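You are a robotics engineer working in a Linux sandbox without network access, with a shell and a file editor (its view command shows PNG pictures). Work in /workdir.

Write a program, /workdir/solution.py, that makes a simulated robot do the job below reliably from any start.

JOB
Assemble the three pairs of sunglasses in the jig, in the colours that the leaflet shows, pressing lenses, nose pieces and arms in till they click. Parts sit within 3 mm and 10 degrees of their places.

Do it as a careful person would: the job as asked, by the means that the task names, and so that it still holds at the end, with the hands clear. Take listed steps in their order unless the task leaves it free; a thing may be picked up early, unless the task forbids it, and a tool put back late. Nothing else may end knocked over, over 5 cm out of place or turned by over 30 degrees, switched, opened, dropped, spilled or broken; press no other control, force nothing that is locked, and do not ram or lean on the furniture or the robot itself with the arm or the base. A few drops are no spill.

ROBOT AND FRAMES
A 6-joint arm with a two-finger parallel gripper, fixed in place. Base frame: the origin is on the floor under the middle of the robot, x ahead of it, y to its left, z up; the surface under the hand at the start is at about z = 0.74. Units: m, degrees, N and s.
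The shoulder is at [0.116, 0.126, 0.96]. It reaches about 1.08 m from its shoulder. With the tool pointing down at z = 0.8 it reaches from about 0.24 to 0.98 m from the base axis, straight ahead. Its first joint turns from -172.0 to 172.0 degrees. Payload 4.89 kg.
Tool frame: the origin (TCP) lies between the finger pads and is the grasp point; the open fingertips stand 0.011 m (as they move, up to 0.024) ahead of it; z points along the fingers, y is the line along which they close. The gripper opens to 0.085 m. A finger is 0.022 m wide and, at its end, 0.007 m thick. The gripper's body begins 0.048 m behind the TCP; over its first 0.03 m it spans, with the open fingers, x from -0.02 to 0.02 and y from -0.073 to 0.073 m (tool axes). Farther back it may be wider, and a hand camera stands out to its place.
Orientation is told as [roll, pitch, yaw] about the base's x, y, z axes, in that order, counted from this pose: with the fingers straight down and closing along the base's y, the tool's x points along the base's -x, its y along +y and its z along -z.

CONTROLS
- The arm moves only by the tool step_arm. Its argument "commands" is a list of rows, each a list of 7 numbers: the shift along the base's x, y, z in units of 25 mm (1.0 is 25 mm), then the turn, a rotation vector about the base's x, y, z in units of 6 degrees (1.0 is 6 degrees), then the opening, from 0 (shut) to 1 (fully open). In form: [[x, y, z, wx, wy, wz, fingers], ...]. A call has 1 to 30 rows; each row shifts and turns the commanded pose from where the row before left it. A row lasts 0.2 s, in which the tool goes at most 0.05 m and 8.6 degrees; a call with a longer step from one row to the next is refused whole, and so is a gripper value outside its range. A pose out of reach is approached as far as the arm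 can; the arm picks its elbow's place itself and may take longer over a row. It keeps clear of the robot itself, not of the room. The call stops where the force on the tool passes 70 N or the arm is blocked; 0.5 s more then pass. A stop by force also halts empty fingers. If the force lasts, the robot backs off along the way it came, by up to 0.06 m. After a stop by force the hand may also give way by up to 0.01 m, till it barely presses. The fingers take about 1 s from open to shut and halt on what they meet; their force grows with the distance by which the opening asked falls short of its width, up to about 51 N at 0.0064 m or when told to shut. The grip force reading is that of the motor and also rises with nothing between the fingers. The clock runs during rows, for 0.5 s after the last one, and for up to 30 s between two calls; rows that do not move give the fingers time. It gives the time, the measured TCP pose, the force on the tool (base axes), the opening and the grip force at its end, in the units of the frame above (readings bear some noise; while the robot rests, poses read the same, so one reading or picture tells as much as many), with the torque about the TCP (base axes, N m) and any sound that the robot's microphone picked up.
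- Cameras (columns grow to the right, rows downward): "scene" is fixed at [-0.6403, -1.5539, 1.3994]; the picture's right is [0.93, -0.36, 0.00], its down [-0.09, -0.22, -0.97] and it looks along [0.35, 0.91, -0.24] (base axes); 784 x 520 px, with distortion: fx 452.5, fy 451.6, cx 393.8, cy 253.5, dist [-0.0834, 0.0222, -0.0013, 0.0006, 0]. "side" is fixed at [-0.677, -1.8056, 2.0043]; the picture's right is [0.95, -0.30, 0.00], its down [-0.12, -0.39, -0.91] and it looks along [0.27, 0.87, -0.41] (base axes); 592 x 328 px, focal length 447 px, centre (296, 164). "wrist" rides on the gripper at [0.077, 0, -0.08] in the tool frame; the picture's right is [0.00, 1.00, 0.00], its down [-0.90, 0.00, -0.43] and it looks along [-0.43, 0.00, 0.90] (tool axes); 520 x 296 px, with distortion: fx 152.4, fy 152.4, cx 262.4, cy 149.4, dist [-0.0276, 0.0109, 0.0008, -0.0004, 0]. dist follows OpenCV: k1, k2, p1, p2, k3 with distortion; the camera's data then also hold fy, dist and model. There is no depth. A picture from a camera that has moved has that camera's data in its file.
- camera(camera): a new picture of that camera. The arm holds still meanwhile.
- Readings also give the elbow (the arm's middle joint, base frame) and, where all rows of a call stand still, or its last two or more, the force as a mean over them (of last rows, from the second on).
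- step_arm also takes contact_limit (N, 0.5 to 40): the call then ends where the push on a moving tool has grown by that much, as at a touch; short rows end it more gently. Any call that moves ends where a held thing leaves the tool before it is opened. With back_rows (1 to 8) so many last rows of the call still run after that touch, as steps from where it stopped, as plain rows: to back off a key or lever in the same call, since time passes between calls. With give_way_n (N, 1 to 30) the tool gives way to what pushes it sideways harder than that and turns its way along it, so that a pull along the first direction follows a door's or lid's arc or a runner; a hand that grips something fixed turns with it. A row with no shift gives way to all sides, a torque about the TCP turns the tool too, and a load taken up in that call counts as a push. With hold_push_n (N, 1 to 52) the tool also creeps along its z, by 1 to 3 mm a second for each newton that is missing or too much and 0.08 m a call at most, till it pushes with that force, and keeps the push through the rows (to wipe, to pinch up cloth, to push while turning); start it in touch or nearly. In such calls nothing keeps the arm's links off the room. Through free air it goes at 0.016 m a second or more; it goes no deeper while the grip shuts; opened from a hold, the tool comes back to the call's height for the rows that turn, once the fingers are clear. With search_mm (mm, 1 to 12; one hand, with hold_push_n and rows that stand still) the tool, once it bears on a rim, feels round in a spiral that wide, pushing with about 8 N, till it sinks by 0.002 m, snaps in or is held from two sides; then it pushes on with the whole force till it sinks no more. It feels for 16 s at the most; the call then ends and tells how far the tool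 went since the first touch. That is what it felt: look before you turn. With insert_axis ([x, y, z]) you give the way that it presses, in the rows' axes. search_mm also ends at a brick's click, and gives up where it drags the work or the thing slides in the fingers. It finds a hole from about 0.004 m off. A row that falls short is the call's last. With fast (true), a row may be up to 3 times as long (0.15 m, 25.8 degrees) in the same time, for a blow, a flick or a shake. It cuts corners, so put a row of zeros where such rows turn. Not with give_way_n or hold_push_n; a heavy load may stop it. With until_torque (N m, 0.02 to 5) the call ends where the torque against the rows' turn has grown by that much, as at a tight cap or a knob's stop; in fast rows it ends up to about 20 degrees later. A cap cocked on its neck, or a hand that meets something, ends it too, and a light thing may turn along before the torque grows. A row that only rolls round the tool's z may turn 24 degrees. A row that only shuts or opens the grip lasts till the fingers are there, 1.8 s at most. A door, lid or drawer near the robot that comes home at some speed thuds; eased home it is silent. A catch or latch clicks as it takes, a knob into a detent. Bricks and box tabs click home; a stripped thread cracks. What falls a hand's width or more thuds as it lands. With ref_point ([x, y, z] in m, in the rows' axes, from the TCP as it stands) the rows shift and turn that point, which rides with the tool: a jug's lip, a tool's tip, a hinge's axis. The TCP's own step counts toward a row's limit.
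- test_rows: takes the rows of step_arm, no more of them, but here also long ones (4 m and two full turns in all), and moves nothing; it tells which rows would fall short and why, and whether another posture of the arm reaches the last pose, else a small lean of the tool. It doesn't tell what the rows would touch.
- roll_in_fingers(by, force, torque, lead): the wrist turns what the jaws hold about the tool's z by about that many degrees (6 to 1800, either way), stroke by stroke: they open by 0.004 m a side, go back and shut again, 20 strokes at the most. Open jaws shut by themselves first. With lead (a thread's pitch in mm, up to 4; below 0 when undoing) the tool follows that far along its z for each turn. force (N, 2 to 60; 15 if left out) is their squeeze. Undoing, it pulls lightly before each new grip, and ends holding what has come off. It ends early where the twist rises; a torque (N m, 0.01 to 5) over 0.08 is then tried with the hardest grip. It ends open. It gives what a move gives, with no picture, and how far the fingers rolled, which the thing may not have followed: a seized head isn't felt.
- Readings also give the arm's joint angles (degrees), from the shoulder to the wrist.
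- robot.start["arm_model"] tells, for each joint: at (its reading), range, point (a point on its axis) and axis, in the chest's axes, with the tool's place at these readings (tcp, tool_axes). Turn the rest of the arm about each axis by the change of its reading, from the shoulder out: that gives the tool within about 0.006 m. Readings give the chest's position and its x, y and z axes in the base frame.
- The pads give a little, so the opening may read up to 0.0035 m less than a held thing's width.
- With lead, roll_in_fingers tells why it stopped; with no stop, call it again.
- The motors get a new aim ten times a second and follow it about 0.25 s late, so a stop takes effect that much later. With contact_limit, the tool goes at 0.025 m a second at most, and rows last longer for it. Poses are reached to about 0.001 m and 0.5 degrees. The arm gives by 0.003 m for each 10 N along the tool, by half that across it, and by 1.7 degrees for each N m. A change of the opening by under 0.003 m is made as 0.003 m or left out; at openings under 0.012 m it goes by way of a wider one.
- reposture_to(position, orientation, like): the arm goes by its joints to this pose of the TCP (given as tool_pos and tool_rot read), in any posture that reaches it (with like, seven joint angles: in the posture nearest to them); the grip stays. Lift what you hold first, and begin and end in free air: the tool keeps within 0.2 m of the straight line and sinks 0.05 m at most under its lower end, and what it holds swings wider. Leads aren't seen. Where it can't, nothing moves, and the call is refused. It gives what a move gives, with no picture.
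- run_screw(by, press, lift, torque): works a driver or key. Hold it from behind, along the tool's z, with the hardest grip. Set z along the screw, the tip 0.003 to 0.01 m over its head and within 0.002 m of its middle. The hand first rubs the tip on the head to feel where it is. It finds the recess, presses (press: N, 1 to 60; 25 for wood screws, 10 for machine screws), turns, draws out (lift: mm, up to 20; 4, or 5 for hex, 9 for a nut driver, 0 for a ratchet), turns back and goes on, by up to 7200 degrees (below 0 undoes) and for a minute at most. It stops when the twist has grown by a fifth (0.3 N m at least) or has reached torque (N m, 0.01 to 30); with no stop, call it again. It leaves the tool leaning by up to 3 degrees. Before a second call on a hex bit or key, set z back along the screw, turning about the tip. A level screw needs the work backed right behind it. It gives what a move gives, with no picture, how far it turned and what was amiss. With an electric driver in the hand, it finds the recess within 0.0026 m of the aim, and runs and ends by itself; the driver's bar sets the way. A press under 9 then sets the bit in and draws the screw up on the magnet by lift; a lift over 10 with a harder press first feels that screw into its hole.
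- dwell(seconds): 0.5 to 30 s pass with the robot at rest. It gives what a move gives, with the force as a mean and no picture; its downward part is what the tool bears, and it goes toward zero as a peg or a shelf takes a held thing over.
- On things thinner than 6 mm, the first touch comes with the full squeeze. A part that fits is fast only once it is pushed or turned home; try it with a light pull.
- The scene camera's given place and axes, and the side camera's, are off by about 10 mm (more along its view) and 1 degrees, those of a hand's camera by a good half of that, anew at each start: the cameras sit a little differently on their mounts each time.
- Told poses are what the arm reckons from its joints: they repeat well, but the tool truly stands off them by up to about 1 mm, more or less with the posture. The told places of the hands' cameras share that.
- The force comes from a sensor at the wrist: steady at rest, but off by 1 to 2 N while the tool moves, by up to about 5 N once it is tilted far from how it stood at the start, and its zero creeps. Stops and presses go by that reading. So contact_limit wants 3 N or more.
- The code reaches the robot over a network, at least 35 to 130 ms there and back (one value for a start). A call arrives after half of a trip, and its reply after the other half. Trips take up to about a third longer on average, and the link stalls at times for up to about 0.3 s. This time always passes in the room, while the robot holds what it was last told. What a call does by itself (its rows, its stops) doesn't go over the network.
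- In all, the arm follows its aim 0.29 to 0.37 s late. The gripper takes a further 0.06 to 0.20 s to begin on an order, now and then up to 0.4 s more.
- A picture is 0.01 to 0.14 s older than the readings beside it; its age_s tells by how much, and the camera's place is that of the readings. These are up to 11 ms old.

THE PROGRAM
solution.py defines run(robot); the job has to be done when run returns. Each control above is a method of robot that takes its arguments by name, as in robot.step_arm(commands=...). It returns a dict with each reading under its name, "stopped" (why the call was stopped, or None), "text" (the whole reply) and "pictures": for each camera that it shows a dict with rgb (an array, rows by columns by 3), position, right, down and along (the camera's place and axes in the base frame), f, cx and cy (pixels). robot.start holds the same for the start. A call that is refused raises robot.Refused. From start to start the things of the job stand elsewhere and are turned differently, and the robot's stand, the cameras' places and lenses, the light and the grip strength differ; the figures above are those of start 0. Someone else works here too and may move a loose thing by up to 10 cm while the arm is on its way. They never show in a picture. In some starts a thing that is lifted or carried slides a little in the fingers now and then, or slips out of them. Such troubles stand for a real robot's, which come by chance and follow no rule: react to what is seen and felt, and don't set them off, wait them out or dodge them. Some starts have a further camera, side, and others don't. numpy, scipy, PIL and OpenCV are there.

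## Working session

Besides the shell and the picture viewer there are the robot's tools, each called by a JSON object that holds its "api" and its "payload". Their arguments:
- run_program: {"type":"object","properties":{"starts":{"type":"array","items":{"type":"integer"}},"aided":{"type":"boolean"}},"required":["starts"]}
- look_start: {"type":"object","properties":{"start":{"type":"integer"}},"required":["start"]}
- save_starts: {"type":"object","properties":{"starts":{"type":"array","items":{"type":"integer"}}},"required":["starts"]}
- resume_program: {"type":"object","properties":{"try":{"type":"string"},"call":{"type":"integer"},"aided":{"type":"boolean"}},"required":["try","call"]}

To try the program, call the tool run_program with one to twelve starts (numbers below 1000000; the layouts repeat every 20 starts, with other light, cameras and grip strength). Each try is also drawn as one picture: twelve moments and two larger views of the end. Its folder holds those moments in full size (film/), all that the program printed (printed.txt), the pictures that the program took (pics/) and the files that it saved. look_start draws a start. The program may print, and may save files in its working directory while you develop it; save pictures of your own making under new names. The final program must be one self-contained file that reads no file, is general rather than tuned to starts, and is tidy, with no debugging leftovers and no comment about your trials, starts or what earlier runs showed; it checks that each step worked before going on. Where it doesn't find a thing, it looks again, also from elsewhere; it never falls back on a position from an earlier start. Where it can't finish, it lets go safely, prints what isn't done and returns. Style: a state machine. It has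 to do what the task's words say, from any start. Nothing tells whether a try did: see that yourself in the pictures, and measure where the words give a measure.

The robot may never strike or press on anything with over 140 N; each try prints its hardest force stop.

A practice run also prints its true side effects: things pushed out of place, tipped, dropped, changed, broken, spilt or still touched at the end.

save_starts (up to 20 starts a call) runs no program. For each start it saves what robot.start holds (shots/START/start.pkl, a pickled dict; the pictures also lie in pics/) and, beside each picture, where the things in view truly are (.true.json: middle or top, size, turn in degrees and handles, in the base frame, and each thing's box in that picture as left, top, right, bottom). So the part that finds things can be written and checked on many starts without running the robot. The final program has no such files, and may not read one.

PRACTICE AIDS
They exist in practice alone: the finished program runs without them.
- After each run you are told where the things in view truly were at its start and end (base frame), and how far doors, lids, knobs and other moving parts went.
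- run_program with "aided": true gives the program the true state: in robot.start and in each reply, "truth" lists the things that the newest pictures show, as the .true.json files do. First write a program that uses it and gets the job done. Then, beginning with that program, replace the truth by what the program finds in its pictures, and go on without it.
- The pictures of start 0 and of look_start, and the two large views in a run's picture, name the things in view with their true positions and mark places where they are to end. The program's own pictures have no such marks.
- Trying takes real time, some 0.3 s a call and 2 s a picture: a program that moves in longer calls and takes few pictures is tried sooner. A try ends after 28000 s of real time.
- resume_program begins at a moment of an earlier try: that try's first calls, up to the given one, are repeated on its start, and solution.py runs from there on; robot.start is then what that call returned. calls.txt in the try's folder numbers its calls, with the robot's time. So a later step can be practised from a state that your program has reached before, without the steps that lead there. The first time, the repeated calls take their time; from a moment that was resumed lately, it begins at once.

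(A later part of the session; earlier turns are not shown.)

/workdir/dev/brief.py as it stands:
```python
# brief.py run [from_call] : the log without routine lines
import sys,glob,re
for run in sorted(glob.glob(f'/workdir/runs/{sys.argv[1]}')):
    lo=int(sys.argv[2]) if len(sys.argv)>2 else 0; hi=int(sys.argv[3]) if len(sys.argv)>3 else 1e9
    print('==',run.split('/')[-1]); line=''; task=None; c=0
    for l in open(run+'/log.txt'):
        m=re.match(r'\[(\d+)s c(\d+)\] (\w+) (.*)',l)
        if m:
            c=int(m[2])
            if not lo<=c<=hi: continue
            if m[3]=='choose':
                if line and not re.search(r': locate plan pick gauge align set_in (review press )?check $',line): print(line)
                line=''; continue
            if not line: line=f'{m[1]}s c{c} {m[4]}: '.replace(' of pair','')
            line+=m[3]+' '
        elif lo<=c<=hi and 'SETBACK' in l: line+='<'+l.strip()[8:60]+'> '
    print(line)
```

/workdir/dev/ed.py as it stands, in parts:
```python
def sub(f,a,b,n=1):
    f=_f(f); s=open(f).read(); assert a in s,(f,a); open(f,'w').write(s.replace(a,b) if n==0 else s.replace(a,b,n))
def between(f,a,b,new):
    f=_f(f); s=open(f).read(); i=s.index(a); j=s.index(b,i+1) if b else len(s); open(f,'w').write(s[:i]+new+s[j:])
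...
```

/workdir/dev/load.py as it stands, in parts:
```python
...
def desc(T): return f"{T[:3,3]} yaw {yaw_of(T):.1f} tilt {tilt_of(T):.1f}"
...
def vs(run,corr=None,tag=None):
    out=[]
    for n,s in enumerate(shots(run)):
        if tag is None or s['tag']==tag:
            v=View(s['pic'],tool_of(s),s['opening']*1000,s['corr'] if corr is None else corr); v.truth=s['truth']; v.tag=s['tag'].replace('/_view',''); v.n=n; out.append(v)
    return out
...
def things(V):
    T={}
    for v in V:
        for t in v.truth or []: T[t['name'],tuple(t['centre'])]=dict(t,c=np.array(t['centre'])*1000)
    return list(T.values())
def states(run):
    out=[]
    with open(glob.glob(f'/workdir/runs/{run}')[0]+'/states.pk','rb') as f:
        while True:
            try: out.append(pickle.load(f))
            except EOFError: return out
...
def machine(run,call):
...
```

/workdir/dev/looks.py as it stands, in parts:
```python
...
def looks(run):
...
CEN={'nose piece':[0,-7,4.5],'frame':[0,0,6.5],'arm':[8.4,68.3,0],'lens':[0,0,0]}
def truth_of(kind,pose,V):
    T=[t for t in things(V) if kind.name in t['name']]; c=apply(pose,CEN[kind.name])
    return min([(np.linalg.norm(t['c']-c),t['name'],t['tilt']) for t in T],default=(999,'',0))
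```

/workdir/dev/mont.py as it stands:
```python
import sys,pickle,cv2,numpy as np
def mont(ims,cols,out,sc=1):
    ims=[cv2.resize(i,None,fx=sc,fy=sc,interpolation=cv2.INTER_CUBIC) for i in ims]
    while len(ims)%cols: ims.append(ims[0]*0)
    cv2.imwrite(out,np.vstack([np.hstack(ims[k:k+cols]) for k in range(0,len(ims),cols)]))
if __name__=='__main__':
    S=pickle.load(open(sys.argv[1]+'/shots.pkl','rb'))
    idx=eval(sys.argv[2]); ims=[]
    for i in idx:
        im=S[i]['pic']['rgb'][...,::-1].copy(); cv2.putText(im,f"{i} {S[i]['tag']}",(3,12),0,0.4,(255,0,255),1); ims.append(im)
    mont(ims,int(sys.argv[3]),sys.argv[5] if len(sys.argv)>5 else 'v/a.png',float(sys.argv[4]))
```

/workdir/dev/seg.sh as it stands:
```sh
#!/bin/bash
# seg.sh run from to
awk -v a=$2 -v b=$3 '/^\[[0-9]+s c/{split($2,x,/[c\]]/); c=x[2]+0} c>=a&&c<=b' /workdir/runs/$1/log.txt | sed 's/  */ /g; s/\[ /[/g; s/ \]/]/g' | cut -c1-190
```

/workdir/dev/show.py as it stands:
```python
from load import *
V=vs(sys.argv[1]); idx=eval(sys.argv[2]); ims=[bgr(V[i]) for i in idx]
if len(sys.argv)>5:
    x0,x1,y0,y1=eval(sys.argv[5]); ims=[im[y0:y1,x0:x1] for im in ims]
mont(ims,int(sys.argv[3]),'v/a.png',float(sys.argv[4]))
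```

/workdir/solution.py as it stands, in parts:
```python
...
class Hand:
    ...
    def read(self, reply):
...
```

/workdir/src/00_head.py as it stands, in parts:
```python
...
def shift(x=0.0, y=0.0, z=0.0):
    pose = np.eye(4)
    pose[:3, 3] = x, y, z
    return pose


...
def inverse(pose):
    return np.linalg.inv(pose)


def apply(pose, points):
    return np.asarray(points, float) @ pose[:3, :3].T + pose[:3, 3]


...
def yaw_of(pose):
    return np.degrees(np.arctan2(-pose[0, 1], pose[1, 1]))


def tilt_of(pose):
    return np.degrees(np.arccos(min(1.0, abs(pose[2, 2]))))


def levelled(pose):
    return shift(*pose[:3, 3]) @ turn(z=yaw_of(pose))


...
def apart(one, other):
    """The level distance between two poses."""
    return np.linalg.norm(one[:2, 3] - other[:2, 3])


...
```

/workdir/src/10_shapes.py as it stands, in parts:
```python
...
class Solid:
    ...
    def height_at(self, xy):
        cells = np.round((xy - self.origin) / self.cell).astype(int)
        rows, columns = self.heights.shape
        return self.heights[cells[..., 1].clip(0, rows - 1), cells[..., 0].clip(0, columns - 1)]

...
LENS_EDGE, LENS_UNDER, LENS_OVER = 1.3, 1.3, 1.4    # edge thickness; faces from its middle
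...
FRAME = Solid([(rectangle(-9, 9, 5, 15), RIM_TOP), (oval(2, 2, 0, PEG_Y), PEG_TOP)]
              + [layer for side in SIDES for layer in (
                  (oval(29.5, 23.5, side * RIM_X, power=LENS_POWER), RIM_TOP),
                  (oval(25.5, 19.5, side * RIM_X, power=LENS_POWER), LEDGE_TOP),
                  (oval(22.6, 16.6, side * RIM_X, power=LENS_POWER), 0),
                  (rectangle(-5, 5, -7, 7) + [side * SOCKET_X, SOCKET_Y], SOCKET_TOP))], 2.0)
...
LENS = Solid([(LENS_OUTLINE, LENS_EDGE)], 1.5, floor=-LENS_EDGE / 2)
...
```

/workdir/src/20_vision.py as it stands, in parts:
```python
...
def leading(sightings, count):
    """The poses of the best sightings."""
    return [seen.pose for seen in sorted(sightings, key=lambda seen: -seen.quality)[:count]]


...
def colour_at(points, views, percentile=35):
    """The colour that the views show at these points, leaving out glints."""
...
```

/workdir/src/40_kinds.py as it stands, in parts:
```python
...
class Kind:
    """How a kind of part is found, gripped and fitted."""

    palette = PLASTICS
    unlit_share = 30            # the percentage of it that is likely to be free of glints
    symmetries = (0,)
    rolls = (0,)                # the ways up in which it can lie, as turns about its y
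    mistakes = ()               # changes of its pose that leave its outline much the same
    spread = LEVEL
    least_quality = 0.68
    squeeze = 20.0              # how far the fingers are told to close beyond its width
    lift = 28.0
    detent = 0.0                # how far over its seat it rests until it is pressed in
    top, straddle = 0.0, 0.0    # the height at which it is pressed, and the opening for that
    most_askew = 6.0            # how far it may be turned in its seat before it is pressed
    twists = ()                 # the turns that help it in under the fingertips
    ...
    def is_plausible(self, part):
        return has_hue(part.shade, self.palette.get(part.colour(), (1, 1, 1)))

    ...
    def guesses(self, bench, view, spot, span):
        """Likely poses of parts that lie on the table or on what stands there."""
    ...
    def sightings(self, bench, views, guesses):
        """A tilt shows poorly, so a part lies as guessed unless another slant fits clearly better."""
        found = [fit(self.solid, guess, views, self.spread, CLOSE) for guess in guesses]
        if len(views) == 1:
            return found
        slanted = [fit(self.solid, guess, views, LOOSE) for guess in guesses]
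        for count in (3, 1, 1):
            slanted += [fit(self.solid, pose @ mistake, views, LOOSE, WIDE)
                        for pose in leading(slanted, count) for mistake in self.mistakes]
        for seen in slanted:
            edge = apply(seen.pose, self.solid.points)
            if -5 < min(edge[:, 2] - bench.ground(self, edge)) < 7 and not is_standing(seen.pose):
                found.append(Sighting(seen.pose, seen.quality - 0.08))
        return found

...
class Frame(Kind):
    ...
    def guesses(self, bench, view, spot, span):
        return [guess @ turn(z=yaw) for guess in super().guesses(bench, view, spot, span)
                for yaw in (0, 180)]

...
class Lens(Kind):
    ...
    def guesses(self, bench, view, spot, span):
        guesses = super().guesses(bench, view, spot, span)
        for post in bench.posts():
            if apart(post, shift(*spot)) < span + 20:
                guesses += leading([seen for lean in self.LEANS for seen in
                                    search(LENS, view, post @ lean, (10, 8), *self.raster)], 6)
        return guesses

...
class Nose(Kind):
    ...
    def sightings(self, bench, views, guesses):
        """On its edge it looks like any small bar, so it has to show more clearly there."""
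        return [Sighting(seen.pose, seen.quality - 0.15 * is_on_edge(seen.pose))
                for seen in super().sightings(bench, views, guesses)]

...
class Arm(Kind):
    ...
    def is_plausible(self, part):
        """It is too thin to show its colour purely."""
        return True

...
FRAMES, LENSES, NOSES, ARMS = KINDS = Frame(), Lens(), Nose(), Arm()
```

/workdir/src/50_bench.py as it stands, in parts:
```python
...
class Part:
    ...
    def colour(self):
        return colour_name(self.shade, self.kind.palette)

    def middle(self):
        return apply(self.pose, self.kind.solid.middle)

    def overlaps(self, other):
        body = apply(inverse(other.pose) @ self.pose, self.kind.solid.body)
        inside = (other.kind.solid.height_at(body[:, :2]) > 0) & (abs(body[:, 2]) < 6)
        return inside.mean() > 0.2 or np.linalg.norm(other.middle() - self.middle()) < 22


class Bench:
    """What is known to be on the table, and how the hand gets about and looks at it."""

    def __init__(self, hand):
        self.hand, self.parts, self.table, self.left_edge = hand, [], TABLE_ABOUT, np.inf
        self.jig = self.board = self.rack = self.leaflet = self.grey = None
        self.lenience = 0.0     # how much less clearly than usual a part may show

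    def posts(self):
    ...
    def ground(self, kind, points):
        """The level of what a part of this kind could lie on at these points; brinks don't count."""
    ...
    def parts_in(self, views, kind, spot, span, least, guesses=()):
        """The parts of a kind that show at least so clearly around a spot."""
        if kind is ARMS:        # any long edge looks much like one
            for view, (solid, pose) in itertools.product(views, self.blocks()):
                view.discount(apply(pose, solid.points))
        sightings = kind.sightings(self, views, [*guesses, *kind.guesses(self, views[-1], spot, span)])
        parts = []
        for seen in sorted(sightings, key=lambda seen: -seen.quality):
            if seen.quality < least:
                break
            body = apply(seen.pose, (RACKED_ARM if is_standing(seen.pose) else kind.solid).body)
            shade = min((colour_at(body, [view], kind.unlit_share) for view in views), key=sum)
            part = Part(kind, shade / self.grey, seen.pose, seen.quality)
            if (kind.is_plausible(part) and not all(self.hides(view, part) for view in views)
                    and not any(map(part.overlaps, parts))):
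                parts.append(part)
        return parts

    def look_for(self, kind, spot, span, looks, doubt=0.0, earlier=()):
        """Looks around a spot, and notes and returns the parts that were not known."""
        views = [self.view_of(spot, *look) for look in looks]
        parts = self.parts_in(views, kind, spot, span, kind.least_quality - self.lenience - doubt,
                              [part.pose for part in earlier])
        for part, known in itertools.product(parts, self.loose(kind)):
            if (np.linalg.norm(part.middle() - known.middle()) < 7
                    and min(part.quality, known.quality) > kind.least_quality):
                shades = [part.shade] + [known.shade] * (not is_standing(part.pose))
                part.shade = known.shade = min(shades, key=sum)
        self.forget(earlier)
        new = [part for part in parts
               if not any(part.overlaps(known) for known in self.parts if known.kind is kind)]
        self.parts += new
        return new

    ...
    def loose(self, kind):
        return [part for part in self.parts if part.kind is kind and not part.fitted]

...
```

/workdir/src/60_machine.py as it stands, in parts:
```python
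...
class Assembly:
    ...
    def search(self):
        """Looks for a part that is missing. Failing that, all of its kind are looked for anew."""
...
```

View /workdir/v/a.png

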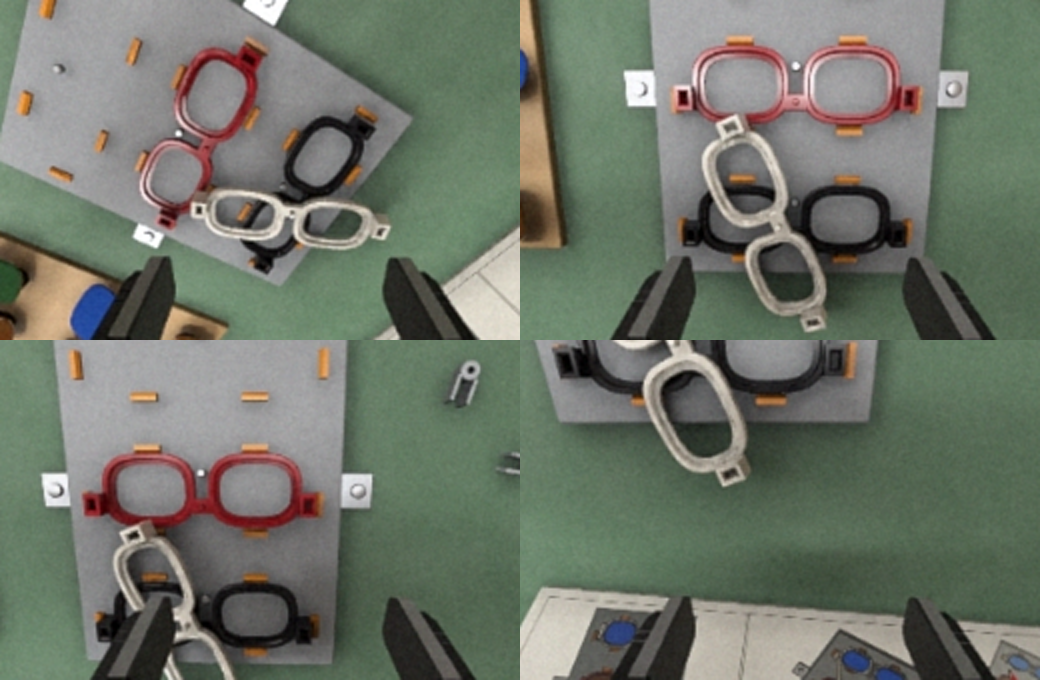

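```bash
cd /workdir && cat > dev/t2.py <<'E'
from load import *
run='033_start17'; A=machine(run,301); V=vs(run); b=A.bench
for views,spot in (([V[90],V[91]],[764.9,-177,740.2]),([V[92]],[725,-130,740.2]),([V[94]],[725,-310,740.2])):
    k=FRAMES; S=k.sightings(b,views,k.guesses(b,views[-1],np.array(spot),130))
    print()
    for s in sorted(S,key=lambda s:-s.quality)[:12]:
        body=apply(s.pose,FRAME.body); shade=min((colour_at(body,[v],30) for v in views),key=sum); p=Part(k,shade/b.grey,s.pose,s.quality)
        print(round(s.quality,2),desc(s.pose),p.colour(),k.is_plausible(p),[(p.overlaps(o),round(cdist(apply(p.pose,FRAME.points)[:,:2],apply(o.pose,FRAME.points)[:,:2]).min(1).mean(),1)) for o in b.parts if o.fitted])
E
python dev/t2.py; cat dev/looks.py dev/hues.py
```

```text
0.82 [ 794.01 -188.73  758.26] yaw 22.0 tilt 8.5 white True [(np.True_, np.float64(17.0)), (np.False_, np.float64(66.8))]
0.81 [ 794.01 -188.73  758.27] yaw 22.0 tilt 8.5 white True [(np.True_, np.float64(17.0)), (np.False_, np.float64(66.8))]
0.69 [ 794.11 -188.7   758.21] yaw -157.9 tilt 8.5 white True [(np.True_, np.float64(17.2)), (np.False_, np.float64(67.6))]
0.69 [ 794.12 -188.72  758.13] yaw -157.9 tilt 8.4 white True [(np.True_, np.float64(17.2)), (np.False_, np.float64(67.6))]
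0.69 [ 794.67 -189.21  754.7 ] yaw 22.3 tilt 0.0 white True [(np.True_, np.float64(17.0)), (np.False_, np.float64(67.2))]
0.69 [ 794.67 -189.21  754.7 ] yaw 22.3 tilt 0.0 white True [(np.True_, np.float64(17.0)), (np.False_, np.float64(67.2))]
0.67 [ 794.74 -189.16  754.7 ] yaw -157.7 tilt 0.0 white True [(np.True_, np.float64(17.3)), (np.False_, np.float64(68.1))]
0.66 [ 794.77 -189.15  754.7 ] yaw -157.7 tilt 0.0 white True [(np.True_, np.float64(17.3)), (np.False_, np.float64(68.1))]
0.53 [ 704.71 -170.35  763.1 ] yaw -89.9 tilt 0.0 red True [(np.False_, np.float64(63.0)), (np.True_, np.float64(0.3))]
0.52 [ 704.74 -170.38  763.1 ] yaw -89.8 tilt 0.0 red True [(np.False_, np.float64(63.0)), (np.True_, np.float64(0.3))]
0.51 [ 704.71 -170.54  763.1 ] yaw 90.3 tilt 0.0 red True [(np.False_, np.float64(64.6)), (np.True_, np.float64(1.0))]
0.51 [ 704.76 -170.57  763.1 ] yaw 90.4 tilt 0.0 red True [(np.False_, np.float64(64.6)), (np.True_, np.float64(1.0))]

0.73 [ 794.1  -188.79  758.23] yaw 21.1 tilt 10.4 white True [(np.True_, np.float64(17.1)), (np.False_, np.float64(66.9))]
0.63 [ 794.24 -188.88  758.23] yaw -158.8 tilt 10.4 white True [(np.True_, np.float64(17.3)), (np.False_, np.float64(67.8))]
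0.59 [ 703.23 -168.18  762.07] yaw -89.2 tilt 18.6 red True [(np.False_, np.float64(65.4)), (np.True_, np.float64(1.5))]
0.59 [ 703.28 -167.99  762.07] yaw -89.2 tilt 18.6 red True [(np.False_, np.float64(65.4)), (np.True_, np.float64(1.4))]
0.56 [ 703.27 -167.85  762.07] yaw 90.9 tilt 18.6 red True [(np.False_, np.float64(66.9)), (np.True_, np.float64(1.8))]
0.56 [ 703.16 -168.32  762.07] yaw 90.9 tilt 18.6 red True [(np.False_, np.float64(67.0)), (np.True_, np.float64(1.9))]
0.55 [ 787.41 -170.5   761.01] yaw -90.3 tilt 16.4 black True [(np.True_, np.float64(1.6)), (np.False_, np.float64(60.7))]
0.54 [ 787.46 -170.27  761.01] yaw 89.9 tilt 16.4 black True [(np.True_, np.float64(2.1)), (np.False_, np.float64(59.3))]
0.5 [ 795.29 -190.11  754.7 ] yaw 22.8 tilt 0.0 white True [(np.True_, np.float64(17.0)), (np.False_, np.float64(67.8))]
0.49 [ 731.99 -202.65  754.7 ] yaw 171.6 tilt 0.0 white False [(np.False_, np.float64(42.2)), (np.False_, np.float64(22.5))]
0.49 [ 731.96 -202.58  754.7 ] yaw -8.4 tilt 0.0 red True [(np.False_, np.float64(42.4)), (np.False_, np.float64(22.6))]
0.48 [ 732.09 -203.08  754.7 ] yaw 172.3 tilt 0.0 white False [(np.False_, np.float64(42.2)), (np.False_, np.float64(22.5))]

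0.51 [ 787.09 -179.3   760.5 ] yaw -90.3 tilt 14.7 black True [(np.True_, np.float64(3.0)), (np.False_, np.float64(60.7))]
0.5 [ 702.94 -178.43  761.7 ] yaw -90.7 tilt 17.6 red True [(np.False_, np.float64(65.8)), (np.True_, np.float64(2.5))]
0.5 [ 785.06 -181.39  760.5 ] yaw 93.8 tilt 14.7 black True [(np.True_, np.float64(4.4)), (np.False_, np.float64(57.3))]
0.49 [ 702.95 -178.    761.7 ] yaw 89.3 tilt 17.6 red True [(np.False_, np.float64(67.3)), (np.True_, np.float64(2.6))]
0.47 [ 770.47 -172.52  757.76] yaw -114.7 tilt 4.6 black True [(np.True_, np.float64(9.7)), (np.False_, np.float64(44.6))]
0.45 [ 770.33 -172.93  757.76] yaw 65.3 tilt 4.6 black True [(np.True_, np.float64(10.5)), (np.False_, np.float64(43.0))]
0.44 [ 731.73 -204.23  758.17] yaw -168.4 tilt 12.2 white True [(np.False_, np.float64(42.3)), (np.False_, np.float64(22.4))]
0.41 [ 731.61 -204.47  758.17] yaw 11.6 tilt 12.2 white True [(np.False_, np.float64(42.6)), (np.False_, np.float64(22.2))]
0.41 [ 731.56 -206.03  758.89] yaw -167.4 tilt 10.8 white False [(np.False_, np.float64(42.5)), (np.False_, np.float64(22.5))]
0.4 [ 723.98 -175.41  754.7 ] yaw 125.3 tilt 0.0 red True [(np.False_, np.float64(45.5)), (np.True_, np.float64(11.5))]
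0.4 [ 720.53 -187.07  758.71] yaw 48.9 tilt 6.6 red True [(np.False_, np.float64(49.1)), (np.False_, np.float64(11.9))]
0.4 [ 778.99 -408.55  764.15] yaw 88.1 tilt 0.0 black True [(np.False_, np.float64(167.5)), (np.False_, np.float64(178.1))]
# replays the looks of a run: yields (bench, kind, spot, span, views)
from load import *
import re
def looks(run):
    run=glob.glob(f'/workdir/runs/{run}')[0].split('/')[-1]
    S=shots(run); call=0; last=-1; A=None; Ac=None
    for l in open(f'/workdir/runs/{run}/log.txt'):
        m=re.match(r'\[\d+s c(\d+)\]',l)
        if m: call=int(m[1])
        m=re.match(r'   look #(\d+) ([a-z ]+) \[(.*?)\] (\d+)',l)
        if m:
            n=int(m[1]); kind=[k for k in KINDS if k.name==m[2]][0]; i=n
            while i-1>last and S[i-1]['tag']==S[n]['tag']: i-=1
            last=n
            if Ac!=call: A=machine(run,call); Ac=call
            V=[]
            for k in range(i,n+1):
                s=S[k]; v=View(s['pic'],tool_of(s),s['opening']*1000,s['corr']); v.truth=s['truth']; v.n=k; V.append(v)
            if A.bench.board is None: vars(A.bench).update({k:v for k,v in pickle.load(open(f'/workdir/runs/{run}/bench.pk','rb')).items() if k in('board','rack','leaflet')})
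            yield A.bench,kind,np.array(m[3].split(),float),int(m[4]),V
CEN={'nose piece':[0,-7,4.5],'frame':[0,0,6.5],'arm':[8.4,68.3,0],'lens':[0,0,0]}
def truth_of(kind,pose,V):
    T=[t for t in things(V) if kind.name in t['name']]; c=apply(pose,CEN[kind.name])
    return min([(np.linalg.norm(t['c']-c),t['name'],t['tilt']) for t in T],default=(999,'',0))
import sys,re,glob,numpy as np,collections
np.set_printoptions(precision=2,suppress=True)
T={'blue': (0.26, 0.53, 1.1), 'brown': (0.6, 0.36, 0.17), 'green': (0.27, 0.5, 0.28),"white": (1.05, 1.05, 0.95), "red": (0.7, 0.25, 0.23), "black": (0.24, 0.25, 0.22),'':(1,1,1)}
def hue(s): c=np.log(np.array(s)+.03); return c-c.mean()
D=collections.defaultdict(list)
for f in sorted(glob.glob(f'/workdir/runs/{sys.argv[1]}/log.txt')):
  for l in open(f):
    m=re.match(r'   look #\d+ ([a-z ]+) \[.*\] (\d+)',l)
    if m: kind,span=m[1],m[2]
    m=re.match(r'\s{6}(\w*) \[(.*?)\] q(\S+) .* t(\S+) \| true-est \[(.*?)\]',l)
    if not m: continue
    s=np.array(m[2].split(),float)/10; e=np.linalg.norm(np.array(m[5].split(),float))
    r=hue(T[m[1]]); k=np.clip(hue(s)@r/(r@r+1e-9),.7,1.6)
    D[kind,span,bool(e<(22 if kind=='arm' else 6)),'steep' if float(m[4])>40 and kind[0] in 'na' else ''].append((np.linalg.norm(hue(s)-k*r),s.mean(),float(m[3])))
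for k in sorted(D):
    a=np.array(D[k]); print(*k,len(a),'q',np.percentile(a[:,2],[0,10,50,90,100]))
```

```bash
cd /workdir && cat > dev/t.py <<'E'
from ed import *
between(50,'    def overlaps(self, other):','class Bench:','''    def repeats(self, other):
        """Whether this is just another sighting of a part, rather than one that lies on top of it."""
        relative, solid = inverse(other.pose) @ self.pose, self.kind.solid
        body, edge = apply(relative, solid.body), apply(relative, solid.points)
        inside = (solid.height_at(body[:, :2]) > 0) & (abs(body[:, 2]) < 6)
        if inside.mean() < 0.2 and np.linalg.norm(other.middle() - self.middle()) > 22:
            return False
        return (self.quality < self.kind.least_quality + 0.04
                or (self.colour() == other.colour() and not other.fitted)
                or cdist(edge[:, :2], solid.points[:, :2]).min(1).mean() < 3)


''')
sub(50,'''        parts = []
        for seen in sorted(sightings''','''        parts, fitted = [], [part for part in self.parts if part.fitted and part.kind is kind]
        for seen in sorted(sightings''')
sub(50,'not any(map(part.overlaps, parts))','not any(map(part.repeats, parts + fitted))')
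sub(50,'''        new = [part for part in parts
               if not any(part.overlaps(known) for known in self.parts if known.kind is kind)]''','''        new = [part for part in parts if not any(map(part.repeats, self.loose(kind)))]''')
E
cat dev/ed.py; PYTHONPATH=$PYTHONPATH:dev python dev/t.py; grep -n overlaps src/*; sed -n 14,40p src/50_bench.py; python dev/brief.py 033_start16 | cut -c1-250
```

```text
def sub(f,a,b,n=1):
    f=_f(f); s=open(f).read(); assert a in s,(f,a); open(f,'w').write(s.replace(a,b) if n==0 else s.replace(a,b,n))
def between(f,a,b,new):
    f=_f(f); s=open(f).read(); i=s.index(a); j=s.index(b,i+1) if b else len(s); open(f,'w').write(s[:i]+new+s[j:])
def _f(f):
    import glob
    return glob.glob(f'/workdir/src/{f:02d}_*.py')[0] if isinstance(f,int) else f

    def colour(self):
        return colour_name(self.shade, self.kind.palette)

    def middle(self):
        return apply(self.pose, self.kind.solid.middle)

    def repeats(self, other):
        """Whether this is just another sighting of a part, rather than one that lies on top of it."""
        relative, solid = inverse(other.pose) @ self.pose, self.kind.solid
        body, edge = apply(relative, solid.body), apply(relative, solid.points)
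        inside = (solid.height_at(body[:, :2]) > 0) & (abs(body[:, 2]) < 6)
        if inside.mean() < 0.2 and np.linalg.norm(other.middle() - self.middle()) > 22:
            return False
        return (self.quality < self.kind.least_quality + 0.04
                or (self.colour() == other.colour() and not other.fitted)
                or cdist(edge[:, :2], solid.points[:, :2]).min(1).mean() < 3)


class Bench:
    """What is known to be on the table, and how the hand gets about and looks at it."""

    def __init__(self, hand):
        self.hand, self.parts, self.table, self.left_edge = hand, [], TABLE_ABOUT, np.inf
        self.jig = self.board = self.rack = self.leaflet = self.grey = None
        self.lenience = 0.0     # how much less clearly than usual a part may show

== 033_start16
0s c0 : survey calibrate take_stock read_leaflet 
448s c312 red frame 2: locate plan pick gauge align <DROPPED> recover 
478s c332 red frame 2: search 
634s c442 brown lens 2: search 
980s c683 blue lens 1: locate plan pick gauge align <DROPPED> recover 
1007s c702 blue lens 1: search 
1085s c760 green lens 3: locate <it is no longer where it was> recover 
1101s c771 blue lens 1: locate plan pick gauge set_aside 
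1192s c832 green lens 3: locate <it is no longer where it was> recover 
1208s c843 green lens 3: search 
1306s c913 brown lens 2: locate <it is no longer where it was> recover 
1321s c924 brown lens 2: search 
1339s c939 brown lens 2: locate plan pick gauge align <DROPPED> recover 
1376s c959 brown lens 2: search 
1394s c974 brown lens 2: locate plan pick gauge set_aside 
1529s c1069 nose piece 2: locate plan pick gauge align <DROPPED> recover 
1559s c1090 nose piece 2: search 
1641s c1154 nose piece 1: locate plan pick gauge align <DROPPED> recover 
1668s c1175 nose piece 1: search 
1688s c1190 nose piece 1: locate plan pick gauge set_aside 
1882s c1314 white arm 1: locate plan pick gauge <DROPPED> recover 
1914s c1329 white arm 1: search 
1936s c1344 white arm 1: locate plan pick gauge set_aside <it slipped out of the fingers> recover 
1976s c1364 white arm 1: search 
1998s c1379 white arm 1: locate plan pick gauge set_aside 
2120s c1438 red arm 2: locate plan pick <a move was stopped: stopped in row 4: the held thing> recover 
2149s c1452 red arm 2: search 
2178s c1468 white arm 1: search 
2199s c1480 red arm 2: locate plan pick gauge <a move was stopped: stopped in row 6: the held thing> recover 
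2227s c1494 red arm 2: search 
2420s c1619 white arm 1: inspect finish 
```

```bash
cd /workdir && (dev/seg.sh 033_start16 0 120 | grep -A7 "look.*lens"; dev/seg.sh 033_start16 442 470;  dev/seg.sh 033_start16 702 935) | grep -v "feel\|push\|fit \|choose\|plan\|gauge\|grip\|heard\|review\|press\|set_in\|lies\|align\|pick" | cut -c1-140 | head -120
```

```text
 look #16 lens [699.7 -356.5 762.1] 130 
 green [2.2 3.9 2.] q0.92 [615. -322.9 763.4] y89.1 t0.0 | true-est [-0. -0.1 -0.4] y-90.0 t0 
 blue [2.2 4.6 9.5] q0.92 [785.7 -391.7 763.4] y87.3 t0.0 | true-est [-0.7 0.7 -0.4] y-94.0 t0 
 brown [5. 3.1 1.7] q0.87 [787.2 -319.8 763.4] y84.2 t0.0 | true-est [-0.2 0.8 -0.4] y-95.0 t0 
 green [2.2 3.9 2.1] q0.66 [706.9 -397. 758.] y103.0 t12.2 | true-est [0.1 2. 5.] y-77.0 t0 
 brown [4.6 2.9 1.1] q0.61 [624.6 -392.7 763.4] y-6.9 t0.0 | true-est [-5.6 -5.3 -0.4] y-90.0 t0 
 blue [1.2 3.7 8.2] q0.59 [703.3 -310.6 762.2] y77.6 t28.5 | true-est [-1.3 -1.4 0.8] y-97.0 t0
 look #19 lens [624.6 -392.7 763.4] 24
 look #22 lens [703.3 -310.6 762.2] 24
 look #24 lens [699.7 -356.5 762.1] 130
 look #26 lens [699.7 -356.5 762.1] 130 
 blue [1.2 3.7 8.5] q0.53 [702.4 -312.9 760.8] y79.2 t28.8 | true-est [-0.4 0.9 2.2] y-97.0 t0
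 look #29 lens [702.4 -312.9 760.8] 24
 look #30 lens [724.1 -440.9 740.1] 130 
 blue [2. 4.8 10.1] q0.96 [702.8 -313. 763.4] y81.6 t0.0 | true-est [-0.8 1. -0.4] y-97.0 t0 
 brown [5.9 3.5 1.5] q0.90 [620.1 -399. 764.9] y94.7 t34.0 | true-est [-1.1 1. -1.9] y-90.0 t0
 look #33 lens [702.8 -313. 763.4] 24 
 blue [1.2 3.6 8.3] q0.90 [702.6 -313. 763.4] y82.9 t0.0 | true-est [-0.6 1. -0.4] y-97.0 t0
 look #36 lens [620.1 -399. 764.9] 24
 look #37 lens [724.8 -260.9 740.1] 130
 look #38 lens [554.1 -440.3 740.1] 130 
 brown [6.4 4.2 2.3] q0.71 [612.9 -401.6 764.] y-72.2 t34.0 | true-est [6.1 3.6 -1.] y-90.0 t0
 look #41 lens [612.9 -401.6 764.] 24
 look #42 lens [554.8 -260.3 740.1] 130 
 brown [6. 3.4 1.2] q0.80 [622.9 -413.5 758.] y-69.0 t24.0 | true-est [-3.9 15.5 5.] y-90.0 t0
 look #45 lens [622.9 -413.5 758.] 24
 look #46 lens [894.1 -441.6 740.1] 130
 look #47 lens [894.8 -261.6 740.1] 130
 look #48 lens [723.4 -620.9 740.1] 130
 look #49 lens [725.5 -80.9 740.1] 130
 look #50 lens [553.4 -620.3 740.1] 130
 look #51 lens [555.5 -80.3 740.1] 130
 look #52 lens [1014.1 -442. 740.1] 130
 look #53 lens [893.4 -621.6 740.1] 130
 look #54 lens [895.5 -81.6 740.1] 130
 look #55 lens [1013.4 -622. 740.1] 130
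 look #56 lens [1015.5 -82. 740.1] 130
 look #57 lens [726.2 99.1 740.1] 130
 look #58 lens [556.2 99.7 740.1] 130
 look #59 lens [896.2 98.4 740.1] 130
 look #60 lens [1016.2 98. 740.1] 130
 look #61 lens [726.8 279.1 740.1] 130 
 green [4.2 5.1 4.1] q0.66 [777.4 256.2 741.4] y54.3 t0.0 | true-est [-75.4 -568.2 21.6] y-97.0 t0 
 green [3.9 4.7 3.6] q0.62 [817.9 303.6 741.4] y55.6 t0.0 | true-est [-30.9 -622.6 21.6] y-95.0 t0
 look #64 lens [777.4 256.2 741.4] 24
 look #67 lens [817.9 303.6 741.4] 24 
 green [3.6 4.3 3.3] q0.61 [823.3 301. 741.4] y52.0 t0.0 | true-est [-36.3 -620. 21.6] y-95.0 t0
 look #68 frame [706.1 79.2 740.1] 130 
 black [1. 1.1 0.9] q0.96 [710.6 104.3 740.1] y91.6 t0.0 | true-est [-0.6 0.7 0.4] y92.0 t0 
 red [9. 2.7 2.9] q0.87 [629.2 103.8 740.1] y-83.7 t0.0 | true-est [-0.2 0.2 0.4] y-83.0 t0
 look #71 frame [710.6 104.3 742.4] 24 
 black [1. 1.1 0.9] q0.89 [710.6 104.6 740.1] y91.5 t0.0 | true-est [-0.6 0.4 0.4] y92.0 t0
 look #74 frame [629.2 103.8 742.4] 24 
[634s c442] search brown lens of pair 2
 look #139 lens [699.7 -356.5 762.1] 130 
 brown [5.7 3.3 1.2] q0.65 [624.9 -392.3 763.4] y-5.8 t0.0 | true-est [-5.9 -5.7 -0.4] y-90.0 t0
 look #142 lens [624.9 -392.3 763.4] 24
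 look #144 lens [699.7 -356.5 762.1] 130
 look #146 lens [699.7 -356.5 762.1] 130
 look #147 lens [724.2 -441. 740.1] 130 
 brown [6.2 3.7 1.5] q0.91 [620.1 -399. 764.9] y94.3 t34.0 | true-est [-1.1 1. -1.9] y-90.0 t0
 look #150 lens [620.1 -399. 764.9] 24
 look #151 lens [724.8 -261. 740.1] 130
 look #152 lens [554.2 -440.4 740.1] 130 
 brown [6.4 4.2 2.3] q0.70 [613.6 -401.7 764.] y-74.1 t34.0 | true-est [5.4 3.7 -1.] y-90.0 t0
 look #155 lens [613.6 -401.7 764.] 24
 look #156 lens [554.8 -260.4 740.1] 130 
 brown [5.9 3.4 1.1] q0.81 [623.2 -413.7 758.] y-68.7 t24.0 | true-est [-4.2 15.7 5.] y-90.0 t0 
 brown [5.9 3.4 1.2] q0.55 [599.5 -385.1 762.3] y-86.1 t34.0 | true-est [19.5 -12.9 0.7] y-90.0 t0
 look #159 lens [623.2 -413.7 758.] 24
 look #162 lens [599.5 -385.1 762.3] 24
 look #163 lens [894.2 -441.6 740.1] 130
 look #164 lens [894.8 -261.6 740.1] 130
 look #165 lens [723.5 -621. 740.1] 130
 look #166 lens [725.4 -81. 740.1] 130
 look #167 lens [553.6 -620.4 740.1] 130
 look #168 lens [555.4 -80.4 740.1] 130
 look #169 lens [1014.2 -442. 740.1] 130
 look #170 lens [893.5 -621.6 740.1] 130
 look #171 lens [895.4 -81.6 740.1] 130
 look #172 lens [1013.5 -622. 740.1] 130
 look #173 lens [1015.4 -82. 740.1] 130
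 look #174 lens [726.1 99. 740.1] 130
 look #175 lens [556.1 99.6 740.1] 130
 look #176 lens [896.1 98.4 740.1] 130
 look #177 lens [1016.1 98. 740.1] 130
 look #178 lens [726.7 279. 740.1] 130
 look #179 lens [556.7 279.6 740.1] 130
 look #180 lens [896.7 278.4 740.1] 130
 look #181 lens [1016.7 278. 740.1] 130
 look #182 lens [727.3 459. 740.1] 130
 look #183 lens [557.3 459.6 740.1] 130
 look #184 lens [897.3 458.4 740.1] 130
 look #185 lens [1017.3 458. 740.1] 130
 look #187 lens [724.2 -441. 740.1] 130 
 brown [5.8 3.4 1.4] q0.73 [620.2 -398.9 764.9] y96.2 t34.0 | true-est [-1.2 0.9 -1.9] y-90.0 t0
 cpu 35
[1007s c702] search blue lens of pair 1
 look #205 lens [652.8 -217.9 740.1] 130 
 blue [1.1 3.4 7.5] q0.88 [702.3 -292.3 751.8] y90.8 t23.7 | true-est [-0.3 1.3 1.2] y-90.0 t29
 look #208 lens [702.3 -292.3 751.8] 24 
 blue [2.4 3.3 5.8] q0.84 [702.3 -291.1 752.9] y90.0 t26.0 | true-est [-0.3 0.1 0.1] y-90.0 t29
[1026s c717] locate brown lens of pair 2
 look #211 lens [787.2 -319.8 763.4] 24 
 brown [4.1 2.2 0.5] q0.89 [786.9 -319.5 763.4] y84.5 t0.0 | true-est [0.1 0.5 -0.4] y-95.0 t0
[1085s c760] check brown lens of pair 2
[1085s c760] locate green lens of pair 3
 look #217 lens [823.3 301. 741.4] 24
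 SETBACK it is no longer where it was
[1099s c769] recover green lens of pair 3
[1101s c771] locate blue lens of pair 1
 look #220 lens [702.3 -291.1 752.9] 24 
 blue [2.4 3.3 5.8] q0.83 [702.5 -291.4 752.8] y88.7 t28.7 | true-est [-0.5 0.4 0.2] y-90.0 t29
[1130s c787] set_aside blue lens of pair 1
[1140s c793] locate blue lens of pair 1
 look #224 lens [614.8 -323.6 763.4] 24 
 blue [2.4 3.3 5.8] q0.86 [615.7 -325.7 763.4] y89.7 t0.0 | true-est [0.3 0.7 -0.4] y-90.0 t0
[1192s c832] check blue lens of pair 1
[1192s c832] locate green lens of pair 3
 look #230 lens [706.9 -397. 758.] 24
```

```bash
cd /workdir && python dev/show.py 033_start16 "[15,16,30,34,35,36]" 3 2 "(160,360,70,230)"
```

```text
(no output)
```

View /workdir/v/a.png

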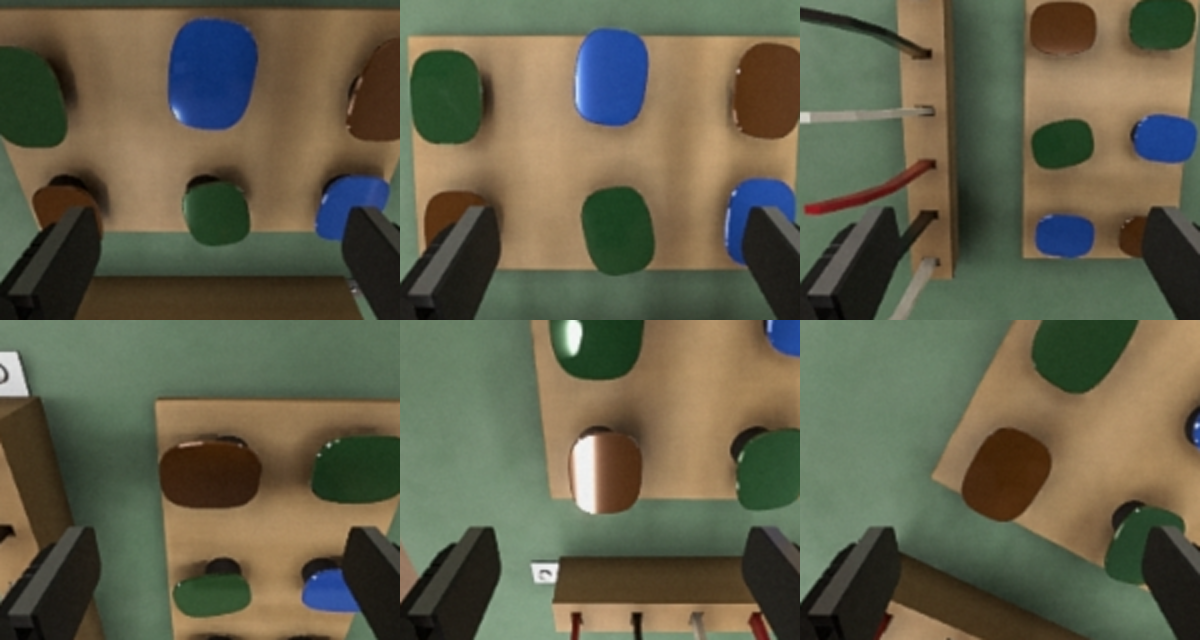

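```bash
cd /workdir && cat > dev/t2.py <<'E'
from looks import *
want=eval(sys.argv[2])
for b,k,spot,span,views in looks(sys.argv[1]):
    if views[-1].n not in want: continue
    S=k.sightings(b,views,k.guesses(b,views[-1],np.array(spot),span))
    print(views[-1].n); seen=[]
    for s in sorted(S,key=lambda s:-s.quality):
        if any(apart(s.pose,o)<3 for o in seen) or len(seen)>(7 if span>50 else 2): continue
        seen.append(s.pose)
        body=apply(s.pose,k.solid.body); sh=[colour_at(body,[v],k.unlit_share)/b.grey for v in views]; p=Part(k,min(sh,key=sum),s.pose,s.quality)
        print(' ',round(s.quality,2),desc(s.pose),p.colour(),k.is_plausible(p),*sh,truth_of(k,s.pose,views)[0])
E
python dev/t2.py 033_start16 "[16,22,36,230]"
```

```text
16
  0.92 [ 615.04 -322.94  763.4 ] yaw 89.1 tilt 0.0 green True [0.22 0.39 0.2 ] [0.27 0.54 0.29] 0.40629498914003576
  0.92 [ 785.72 -391.74  763.4 ] yaw 87.3 tilt 0.0 blue True [0.22 0.46 0.95] [0.2  0.46 1.  ] 1.1074316776444362
  0.87 [ 787.16 -319.83  763.4 ] yaw 84.2 tilt 0.0 brown True [0.5  0.31 0.17] [0.65 0.39 0.17] 0.937942119030463
  0.66 [ 706.85 -397.02  757.97] yaw 103.0 tilt 12.2 green True [0.22 0.39 0.21] [0.21 0.47 0.24] 5.4209357392699
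  0.61 [ 624.59 -392.66  763.4 ] yaw -6.6 tilt 0.0 brown True [0.46 0.29 0.11] [0.63 0.37 0.14] 7.734690902033595
  0.59 [ 703.32 -310.63  762.24] yaw 77.6 tilt 28.5 blue True [0.12 0.37 0.82] [0.25 0.54 1.17] 2.047776775571301
  0.57 [ 708.12 -399.95  763.33] yaw 103.4 tilt 18.2 green True [0.22 0.41 0.22] [0.21 0.47 0.24] 5.0804515985696606
  0.51 [ 704.07 -303.23  758.15] yaw 84.6 tilt 34.0 blue False [0.12 0.37 0.56] [0.25 0.54 1.17] 10.235857671701826
22
  0.41 [ 702.45 -311.09  764.86] yaw -89.4 tilt 34.0 blue True [0.18 0.36 0.69] [0.23 0.47 0.89] [0.12 0.38 0.87] 2.1144203483778456
  0.35 [ 704.41 -305.06  760.44] yaw 74.1 tilt 24.0 green False [0.18 0.35 0.68] [0.22 0.46 0.4 ] [0.13 0.38 0.81] 7.7829363377936325
  0.28 [ 697.41 -311.47  766.53] yaw -53.2 tilt 34.0 blue True [0.19 0.36 0.6 ] [0.24 0.49 0.89] [0.12 0.38 0.83] 5.813254199137575
36
  0.58 [ 618.93 -398.96  760.15] yaw -92.2 tilt 14.9 brown True [0.37 0.22 0.07] [0.6  0.37 0.18] [0.49 0.27 0.06] 3.007481595208721
  0.47 [ 619.67 -410.87  756.47] yaw -90.7 tilt 34.0 brown True [0.41 0.23 0.08] [0.61 0.37 0.18] [0.51 0.29 0.08] 14.448106512613501
  0.46 [ 619.27 -405.53  760.44] yaw -86.5 tilt 24.0 brown True [0.39 0.23 0.07] [0.61 0.37 0.18] [0.5  0.28 0.07] 7.9540105093326465
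230
  0.44 [ 707.99 -400.73  764.86] yaw -75.8 tilt 34.0 green True [0.22 0.42 0.22] [0.2  0.35 0.21] [0.17 0.39 0.19] 6.106239611798177
  0.4 [ 706.94 -395.61  765.69] yaw 112.1 tilt 34.0 green True [0.22 0.42 0.22] [0.2  0.35 0.21] [0.17 0.39 0.19] 2.762060437167467
  0.33 [ 711.88 -395.17  764.02] yaw 113.0 tilt 34.0 green True [0.22 0.42 0.22] [0.22 0.37 0.24] [0.16 0.38 0.19] 4.984638069576222
```

```bash
cd /workdir && cat > dev/reg.py <<'E'
# reg.py kind runs... : replays looks, reports true parts missed and phantoms
from looks import *
tot=miss=ph=0; cpu=[]
for run in sys.argv[2:]:
  done=set()
  for b,k,spot,span,views in looks(run):
    if not k.name.startswith(sys.argv[1]): continue
    T=[t for t in things(views) if k.name in t['name'] and np.linalg.norm(t['c'][:2]-spot[:2])<span*0.9
       and not any(p.fitted and p.kind is k and np.linalg.norm(apply(p.pose,CEN[k.name])-t['c'])<4 for p in b.parts)]
    key=(len(views),span,tuple(sorted(tuple(t['centre']) for t in T)),round(yaw_of(views[-1].tool)/20),tuple(np.round(spot[:2]/60)))
    if not T or key in done: continue
    done.add(key); t0=time.process_time()
    P=b.parts_in(views,k,spot,span,k.least_quality-0.08*(span>50)); cpu.append(time.process_time()-t0)
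    for t in T:
        tot+=1; e=[(np.linalg.norm(apply(p.pose,CEN[k.name])-t['c']),round(p.quality,2),round(tilt_of(p.pose))) for p in P]; e=min(e,default=(99,0,0))
        tl=min(t['tilt'],180-t['tilt'])
        if e[0]>(20 if span>50 else 3 if k is not ARMS else 9) or (span<50 and k is not ARMS and abs(e[2]-tl)>5): miss+=1; print(run,views[-1].n,len(views),span,'MISS',t['name'],t['c'],t['tilt'],np.round(e,2))
    for p in P:
        if span<50 and truth_of(k,p.pose,views)[0]>12 and np.linalg.norm(p.middle()-spot)<40: ph+=1; print(run,views[-1].n,len(views),span,'PHANTOM',p.colour(),round(p.quality,2),desc(p.pose))
print('total',tot,'missed',miss,'phantoms',ph,'cpu',np.mean(cpu).round(1),np.max(cpu).round(1))
E
(python dev/reg.py lens 030_start9 030_start12 030_start13 033_start14 > /tmp/a.txt & python dev/reg.py lens 030_start11 033_start15 033_start16 033_start17 > /tmp/b.txt; wait); cat /tmp/a.txt /tmp/b.txt
```

```text
030_start9 16 2 130 MISS green lens [ 666. -314.  763.] 0 [83.9   0.86  0.  ]
030_start9 16 2 130 MISS brown lens [ 671. -392.  763.] 0 [78.32  0.92  0.  ]
030_start12 16 2 130 MISS brown lens [ 617. -394.  763.] 0 [77.67  0.9   0.  ]
030_start13 18 2 130 MISS blue lens [ 734. -401.  763.] 34 [77.91  0.83  0.  ]
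030_start11 19 3 24 MISS blue lens [ 678. -445.  763.] 0 [99  0  0]
030_start11 94 3 24 MISS brown lens [ 680. -362.  763.] 0 [99  0  0]
033_start16 19 3 24 MISS brown lens [ 619. -398.  763.] 0 [99  0  0]
033_start16 22 3 24 MISS blue lens [ 702. -312.  763.] 0 [99  0  0]
033_start16 24 2 130 MISS green lens [ 707. -395.  763.] 0 [78.91  0.91  0.  ]
033_start16 24 2 130 MISS brown lens [ 619. -398.  763.] 0 [75.42  0.91  0.  ]
033_start16 24 2 130 MISS blue lens [ 702. -312.  763.] 0 [85.65  0.88  0.  ]
033_start16 26 2 130 MISS brown lens [ 619. -398.  763.] 0 [76.02  0.54 15.  ]
033_start16 230 3 24 MISS green lens [ 707. -395.  763.] 0 [99  0  0]
033_start16 235 3 24 MISS green lens [ 707. -395.  763.] 0 [99  0  0]
033_start16 243 3 24 MISS green lens [ 707. -395.  763.] 0 [99  0  0]
total 127 missed 11 phantoms 0 cpu 1.1 3.7Traceback (most recent call last):
  File "/workdir/dev/reg.py", line 6, in <module>
    for b,k,spot,span,views in looks(run):
                               ~~~~~^^^^^
  File "/workdir/dev/looks.py", line 19, in looks
    if A.bench.board is None: vars(A.bench).update({k:v for k,v in pickle.load(open(f'/workdir/runs/{run}/bench.pk','rb')).items() if k in('board','rack','leaflet')})
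                                                                               ~~~~^^^^^^^^^^^^^^^^^^^^^^^^^^^^^^^^^^^^^^
FileNotFoundError: [Errno 2] No such file or directory: '/workdir/runs/033_start14/bench.pk'
```

```bash
cd /workdir && cat > dev/t.py <<'E'
from ed import *
sub(40,'''                guesses += leading([seen for lean in self.LEANS for seen in
                                    search(LENS, view, post @ lean, (10, 8), *self.raster)], 6)
''','''                guesses += leading(search(LENS, view, post @ shift(z=LENS_UNDER), (15, 15), *self.raster), 1)
                guesses += leading([seen for lean in self.LEANS for seen in
                                    search(LENS, view, post @ lean, (10, 8), *self.raster)], 6)
''')
sub(40,'''    mistakes = ()               # changes of its pose that leave its outline much the same''','''    mistakes = [np.eye(4)]      # changes of its pose that leave its outline much the same''')
sub(40,'''            edge = apply(seen.pose, self.solid.points)
            if -5 < min(edge[:, 2] - bench.ground(self, edge)) < 7''','''            skin = apply(seen.pose, np.vstack([self.solid.points, self.solid.body]))
            if -5 < min(skin[:, 2] - bench.ground(self, skin)) < 7''')
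sub('dev/looks.py',"{k:v for k,v in pickle.load(open(f'/workdir/runs/{run}/bench.pk','rb')).items()","{k:v for k,v in states(run)[-1]['bench'].items()")
E
PYTHONPATH=$PYTHONPATH:dev python dev/t.py
(python dev/reg.py lens 030_start9 030_start12 030_start13 033_start14 > /tmp/a.txt & python dev/reg.py lens 030_start11 033_start15 033_start16 033_start17 > /tmp/b.txt; wait); cat /tmp/a.txt /tmp/b.txt
```

```text
030_start9 16 2 130 MISS brown lens [ 671. -392.  763.] 0 [77.24  0.92  0.  ]
030_start13 18 2 130 MISS blue lens [ 734. -401.  763.] 34 [77.91  0.83  0.  ]
total 88 missed 2 phantoms 0 cpu 1.5 4.0
total 127 missed 0 phantoms 0 cpu 1.3 4.0
```

```bash
cd /workdir && R="030_start9 030_start12 030_start13 033_start14 030_start11 033_start15 033_start16 033_start17"; ( (python dev/reg.py frame $R; python dev/reg.py nose $R) > /tmp/a.txt & python dev/reg.py arm $R > /tmp/b.txt; wait); cat /tmp/a.txt /tmp/b.txt
```

```text
033_start17 178 1 130 MISS white frame [ 794. -189.  765.] 10 [99  0  0]
total 93 missed 1 phantoms 0 cpu 1.4 4.7
030_start9 76 1 130 MISS nose piece [662.  15. 745.] 0 [144.55   0.78   0.  ]
030_start12 46 1 130 MISS nose piece [619.  18. 745.] 0 [99  0  0]
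030_start13 51 1 130 MISS nose piece [564. 353. 745.] 0 [99  0  0]
030_start13 152 1 130 MISS nose piece [528. 363. 745.] 0 [99  0  0]
030_start13 187 2 130 MISS nose piece [528. 363. 745.] 0 [99  0  0]
030_start13 199 2 130 MISS nose piece [ 566. -122.  760.] 0 [99  0  0]
030_start13 238 3 24 MISS nose piece [ 566. -122.  760.] 0 [99  0  0]
030_start13 291 2 130 MISS nose piece [ 566. -122.  760.] 0 [99  0  0]
030_start13 298 3 24 MISS nose piece [ 566. -122.  760.] 0 [99  0  0]
030_start13 301 3 24 MISS nose piece [ 566. -122.  760.] 0 [99  0  0]
033_start15 41 1 130 MISS nose piece [549. 271. 745.] 0 [99  0  0]
033_start17 524 3 24 MISS nose piece [ 788. -169.  765.] 2 [99  0  0]
total 87 missed 12 phantoms 0 cpu 0.9 1.9
030_start13 410 1 130 MISS white arm [ 749. -489.  814.] 3 [99  0  0]
total 142 missed 1 phantoms 0 cpu 2.3 6.5
```

```bash
cd /workdir && dev/mk.sh && awk 'length>104{print FILENAME": "FNR": "length}' src/*.py | wc -l; awk 'length>100' src/*.py | wc -l; python - <<'E'
import re,collections,ast
s=open('solution.py').read(); t=ast.parse(s)
names=set()
for n in ast.walk(t):
    if isinstance(n,(ast.FunctionDef,ast.ClassDef)): names.add(n.name)
    elif isinstance(n,ast.Name) and isinstance(n.ctx,ast.Store): names.add(n.id)
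    elif isinstance(n,ast.Attribute) and isinstance(n.ctx,ast.Store): names.add(n.attr)
    elif isinstance(n,ast.arg): names.add(n.arg)
    elif isinstance(n,ast.alias): names.add(n.asname or n.name)
loads=collections.Counter([n.id for n in ast.walk(t) if isinstance(n,ast.Name) and isinstance(n.ctx,ast.Load)]+[n.attr for n in ast.walk(t) if isinstance(n,ast.Attribute) and isinstance(n.ctx,ast.Load)])
print([n for n in names if not loads[n]])
E
python -m pyflakes solution.py; cat dev/mk.sh; cat runs/033_start16/printed.txt | tail -3
```

```text
1839 solution.py
13
48
['__str__', '_', 'levelled', '__init__']
#!/bin/bash
# mk.sh [extra files]: builds solution.py from src plus extras
cd /workdir
python - "$@" <<'P'
import glob,sys
parts=[open(f).read().strip('\n') for f in sorted(glob.glob('src/*.py'))+sys.argv[1:]]
open('solution.py','w').write('\n\n\n'.join(parts)+'\n')
P
python -c "import solution" && wc -l solution.py
2147s pick red arm of pair 2: a move was stopped: stopped in row 4: the held thing left the tool; th
2225s gauge red arm of pair 2: a move was stopped: stopped in row 6: the held thing left the tool; th
All three pairs are assembled.
python3.13: No module named pyflakes
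```

```bash
cd /workdir && cat > dev/t.py <<'E'
from ed import *
between(0,'def levelled(pose):','def turn_between','')
between(60,'    survey -> calibrate','    """\n\n    def __init__','''    Getting ready:  survey -> calibrate -> take_stock -> read_leaflet -> choose
    Each part:      choose -> locate -> plan -> pick -> gauge -> align -> set_in -> check -> choose
    No click yet:   set_in -> review -> (nudge -> review) -> press -> check
    Missing part:   choose -> search -> choose
    Awkward part:   plan -> put_off or rake -> choose; gauge -> set_aside -> choose
    Any Setback:    recover -> gauge, put_back or choose
    At the end:     choose -> inspect -> finish
''')
E
PYTHONPATH=$PYTHONPATH:dev python dev/t.py; dev/mk.sh dev/dbg.py
```

```text
1959 solution.py
```

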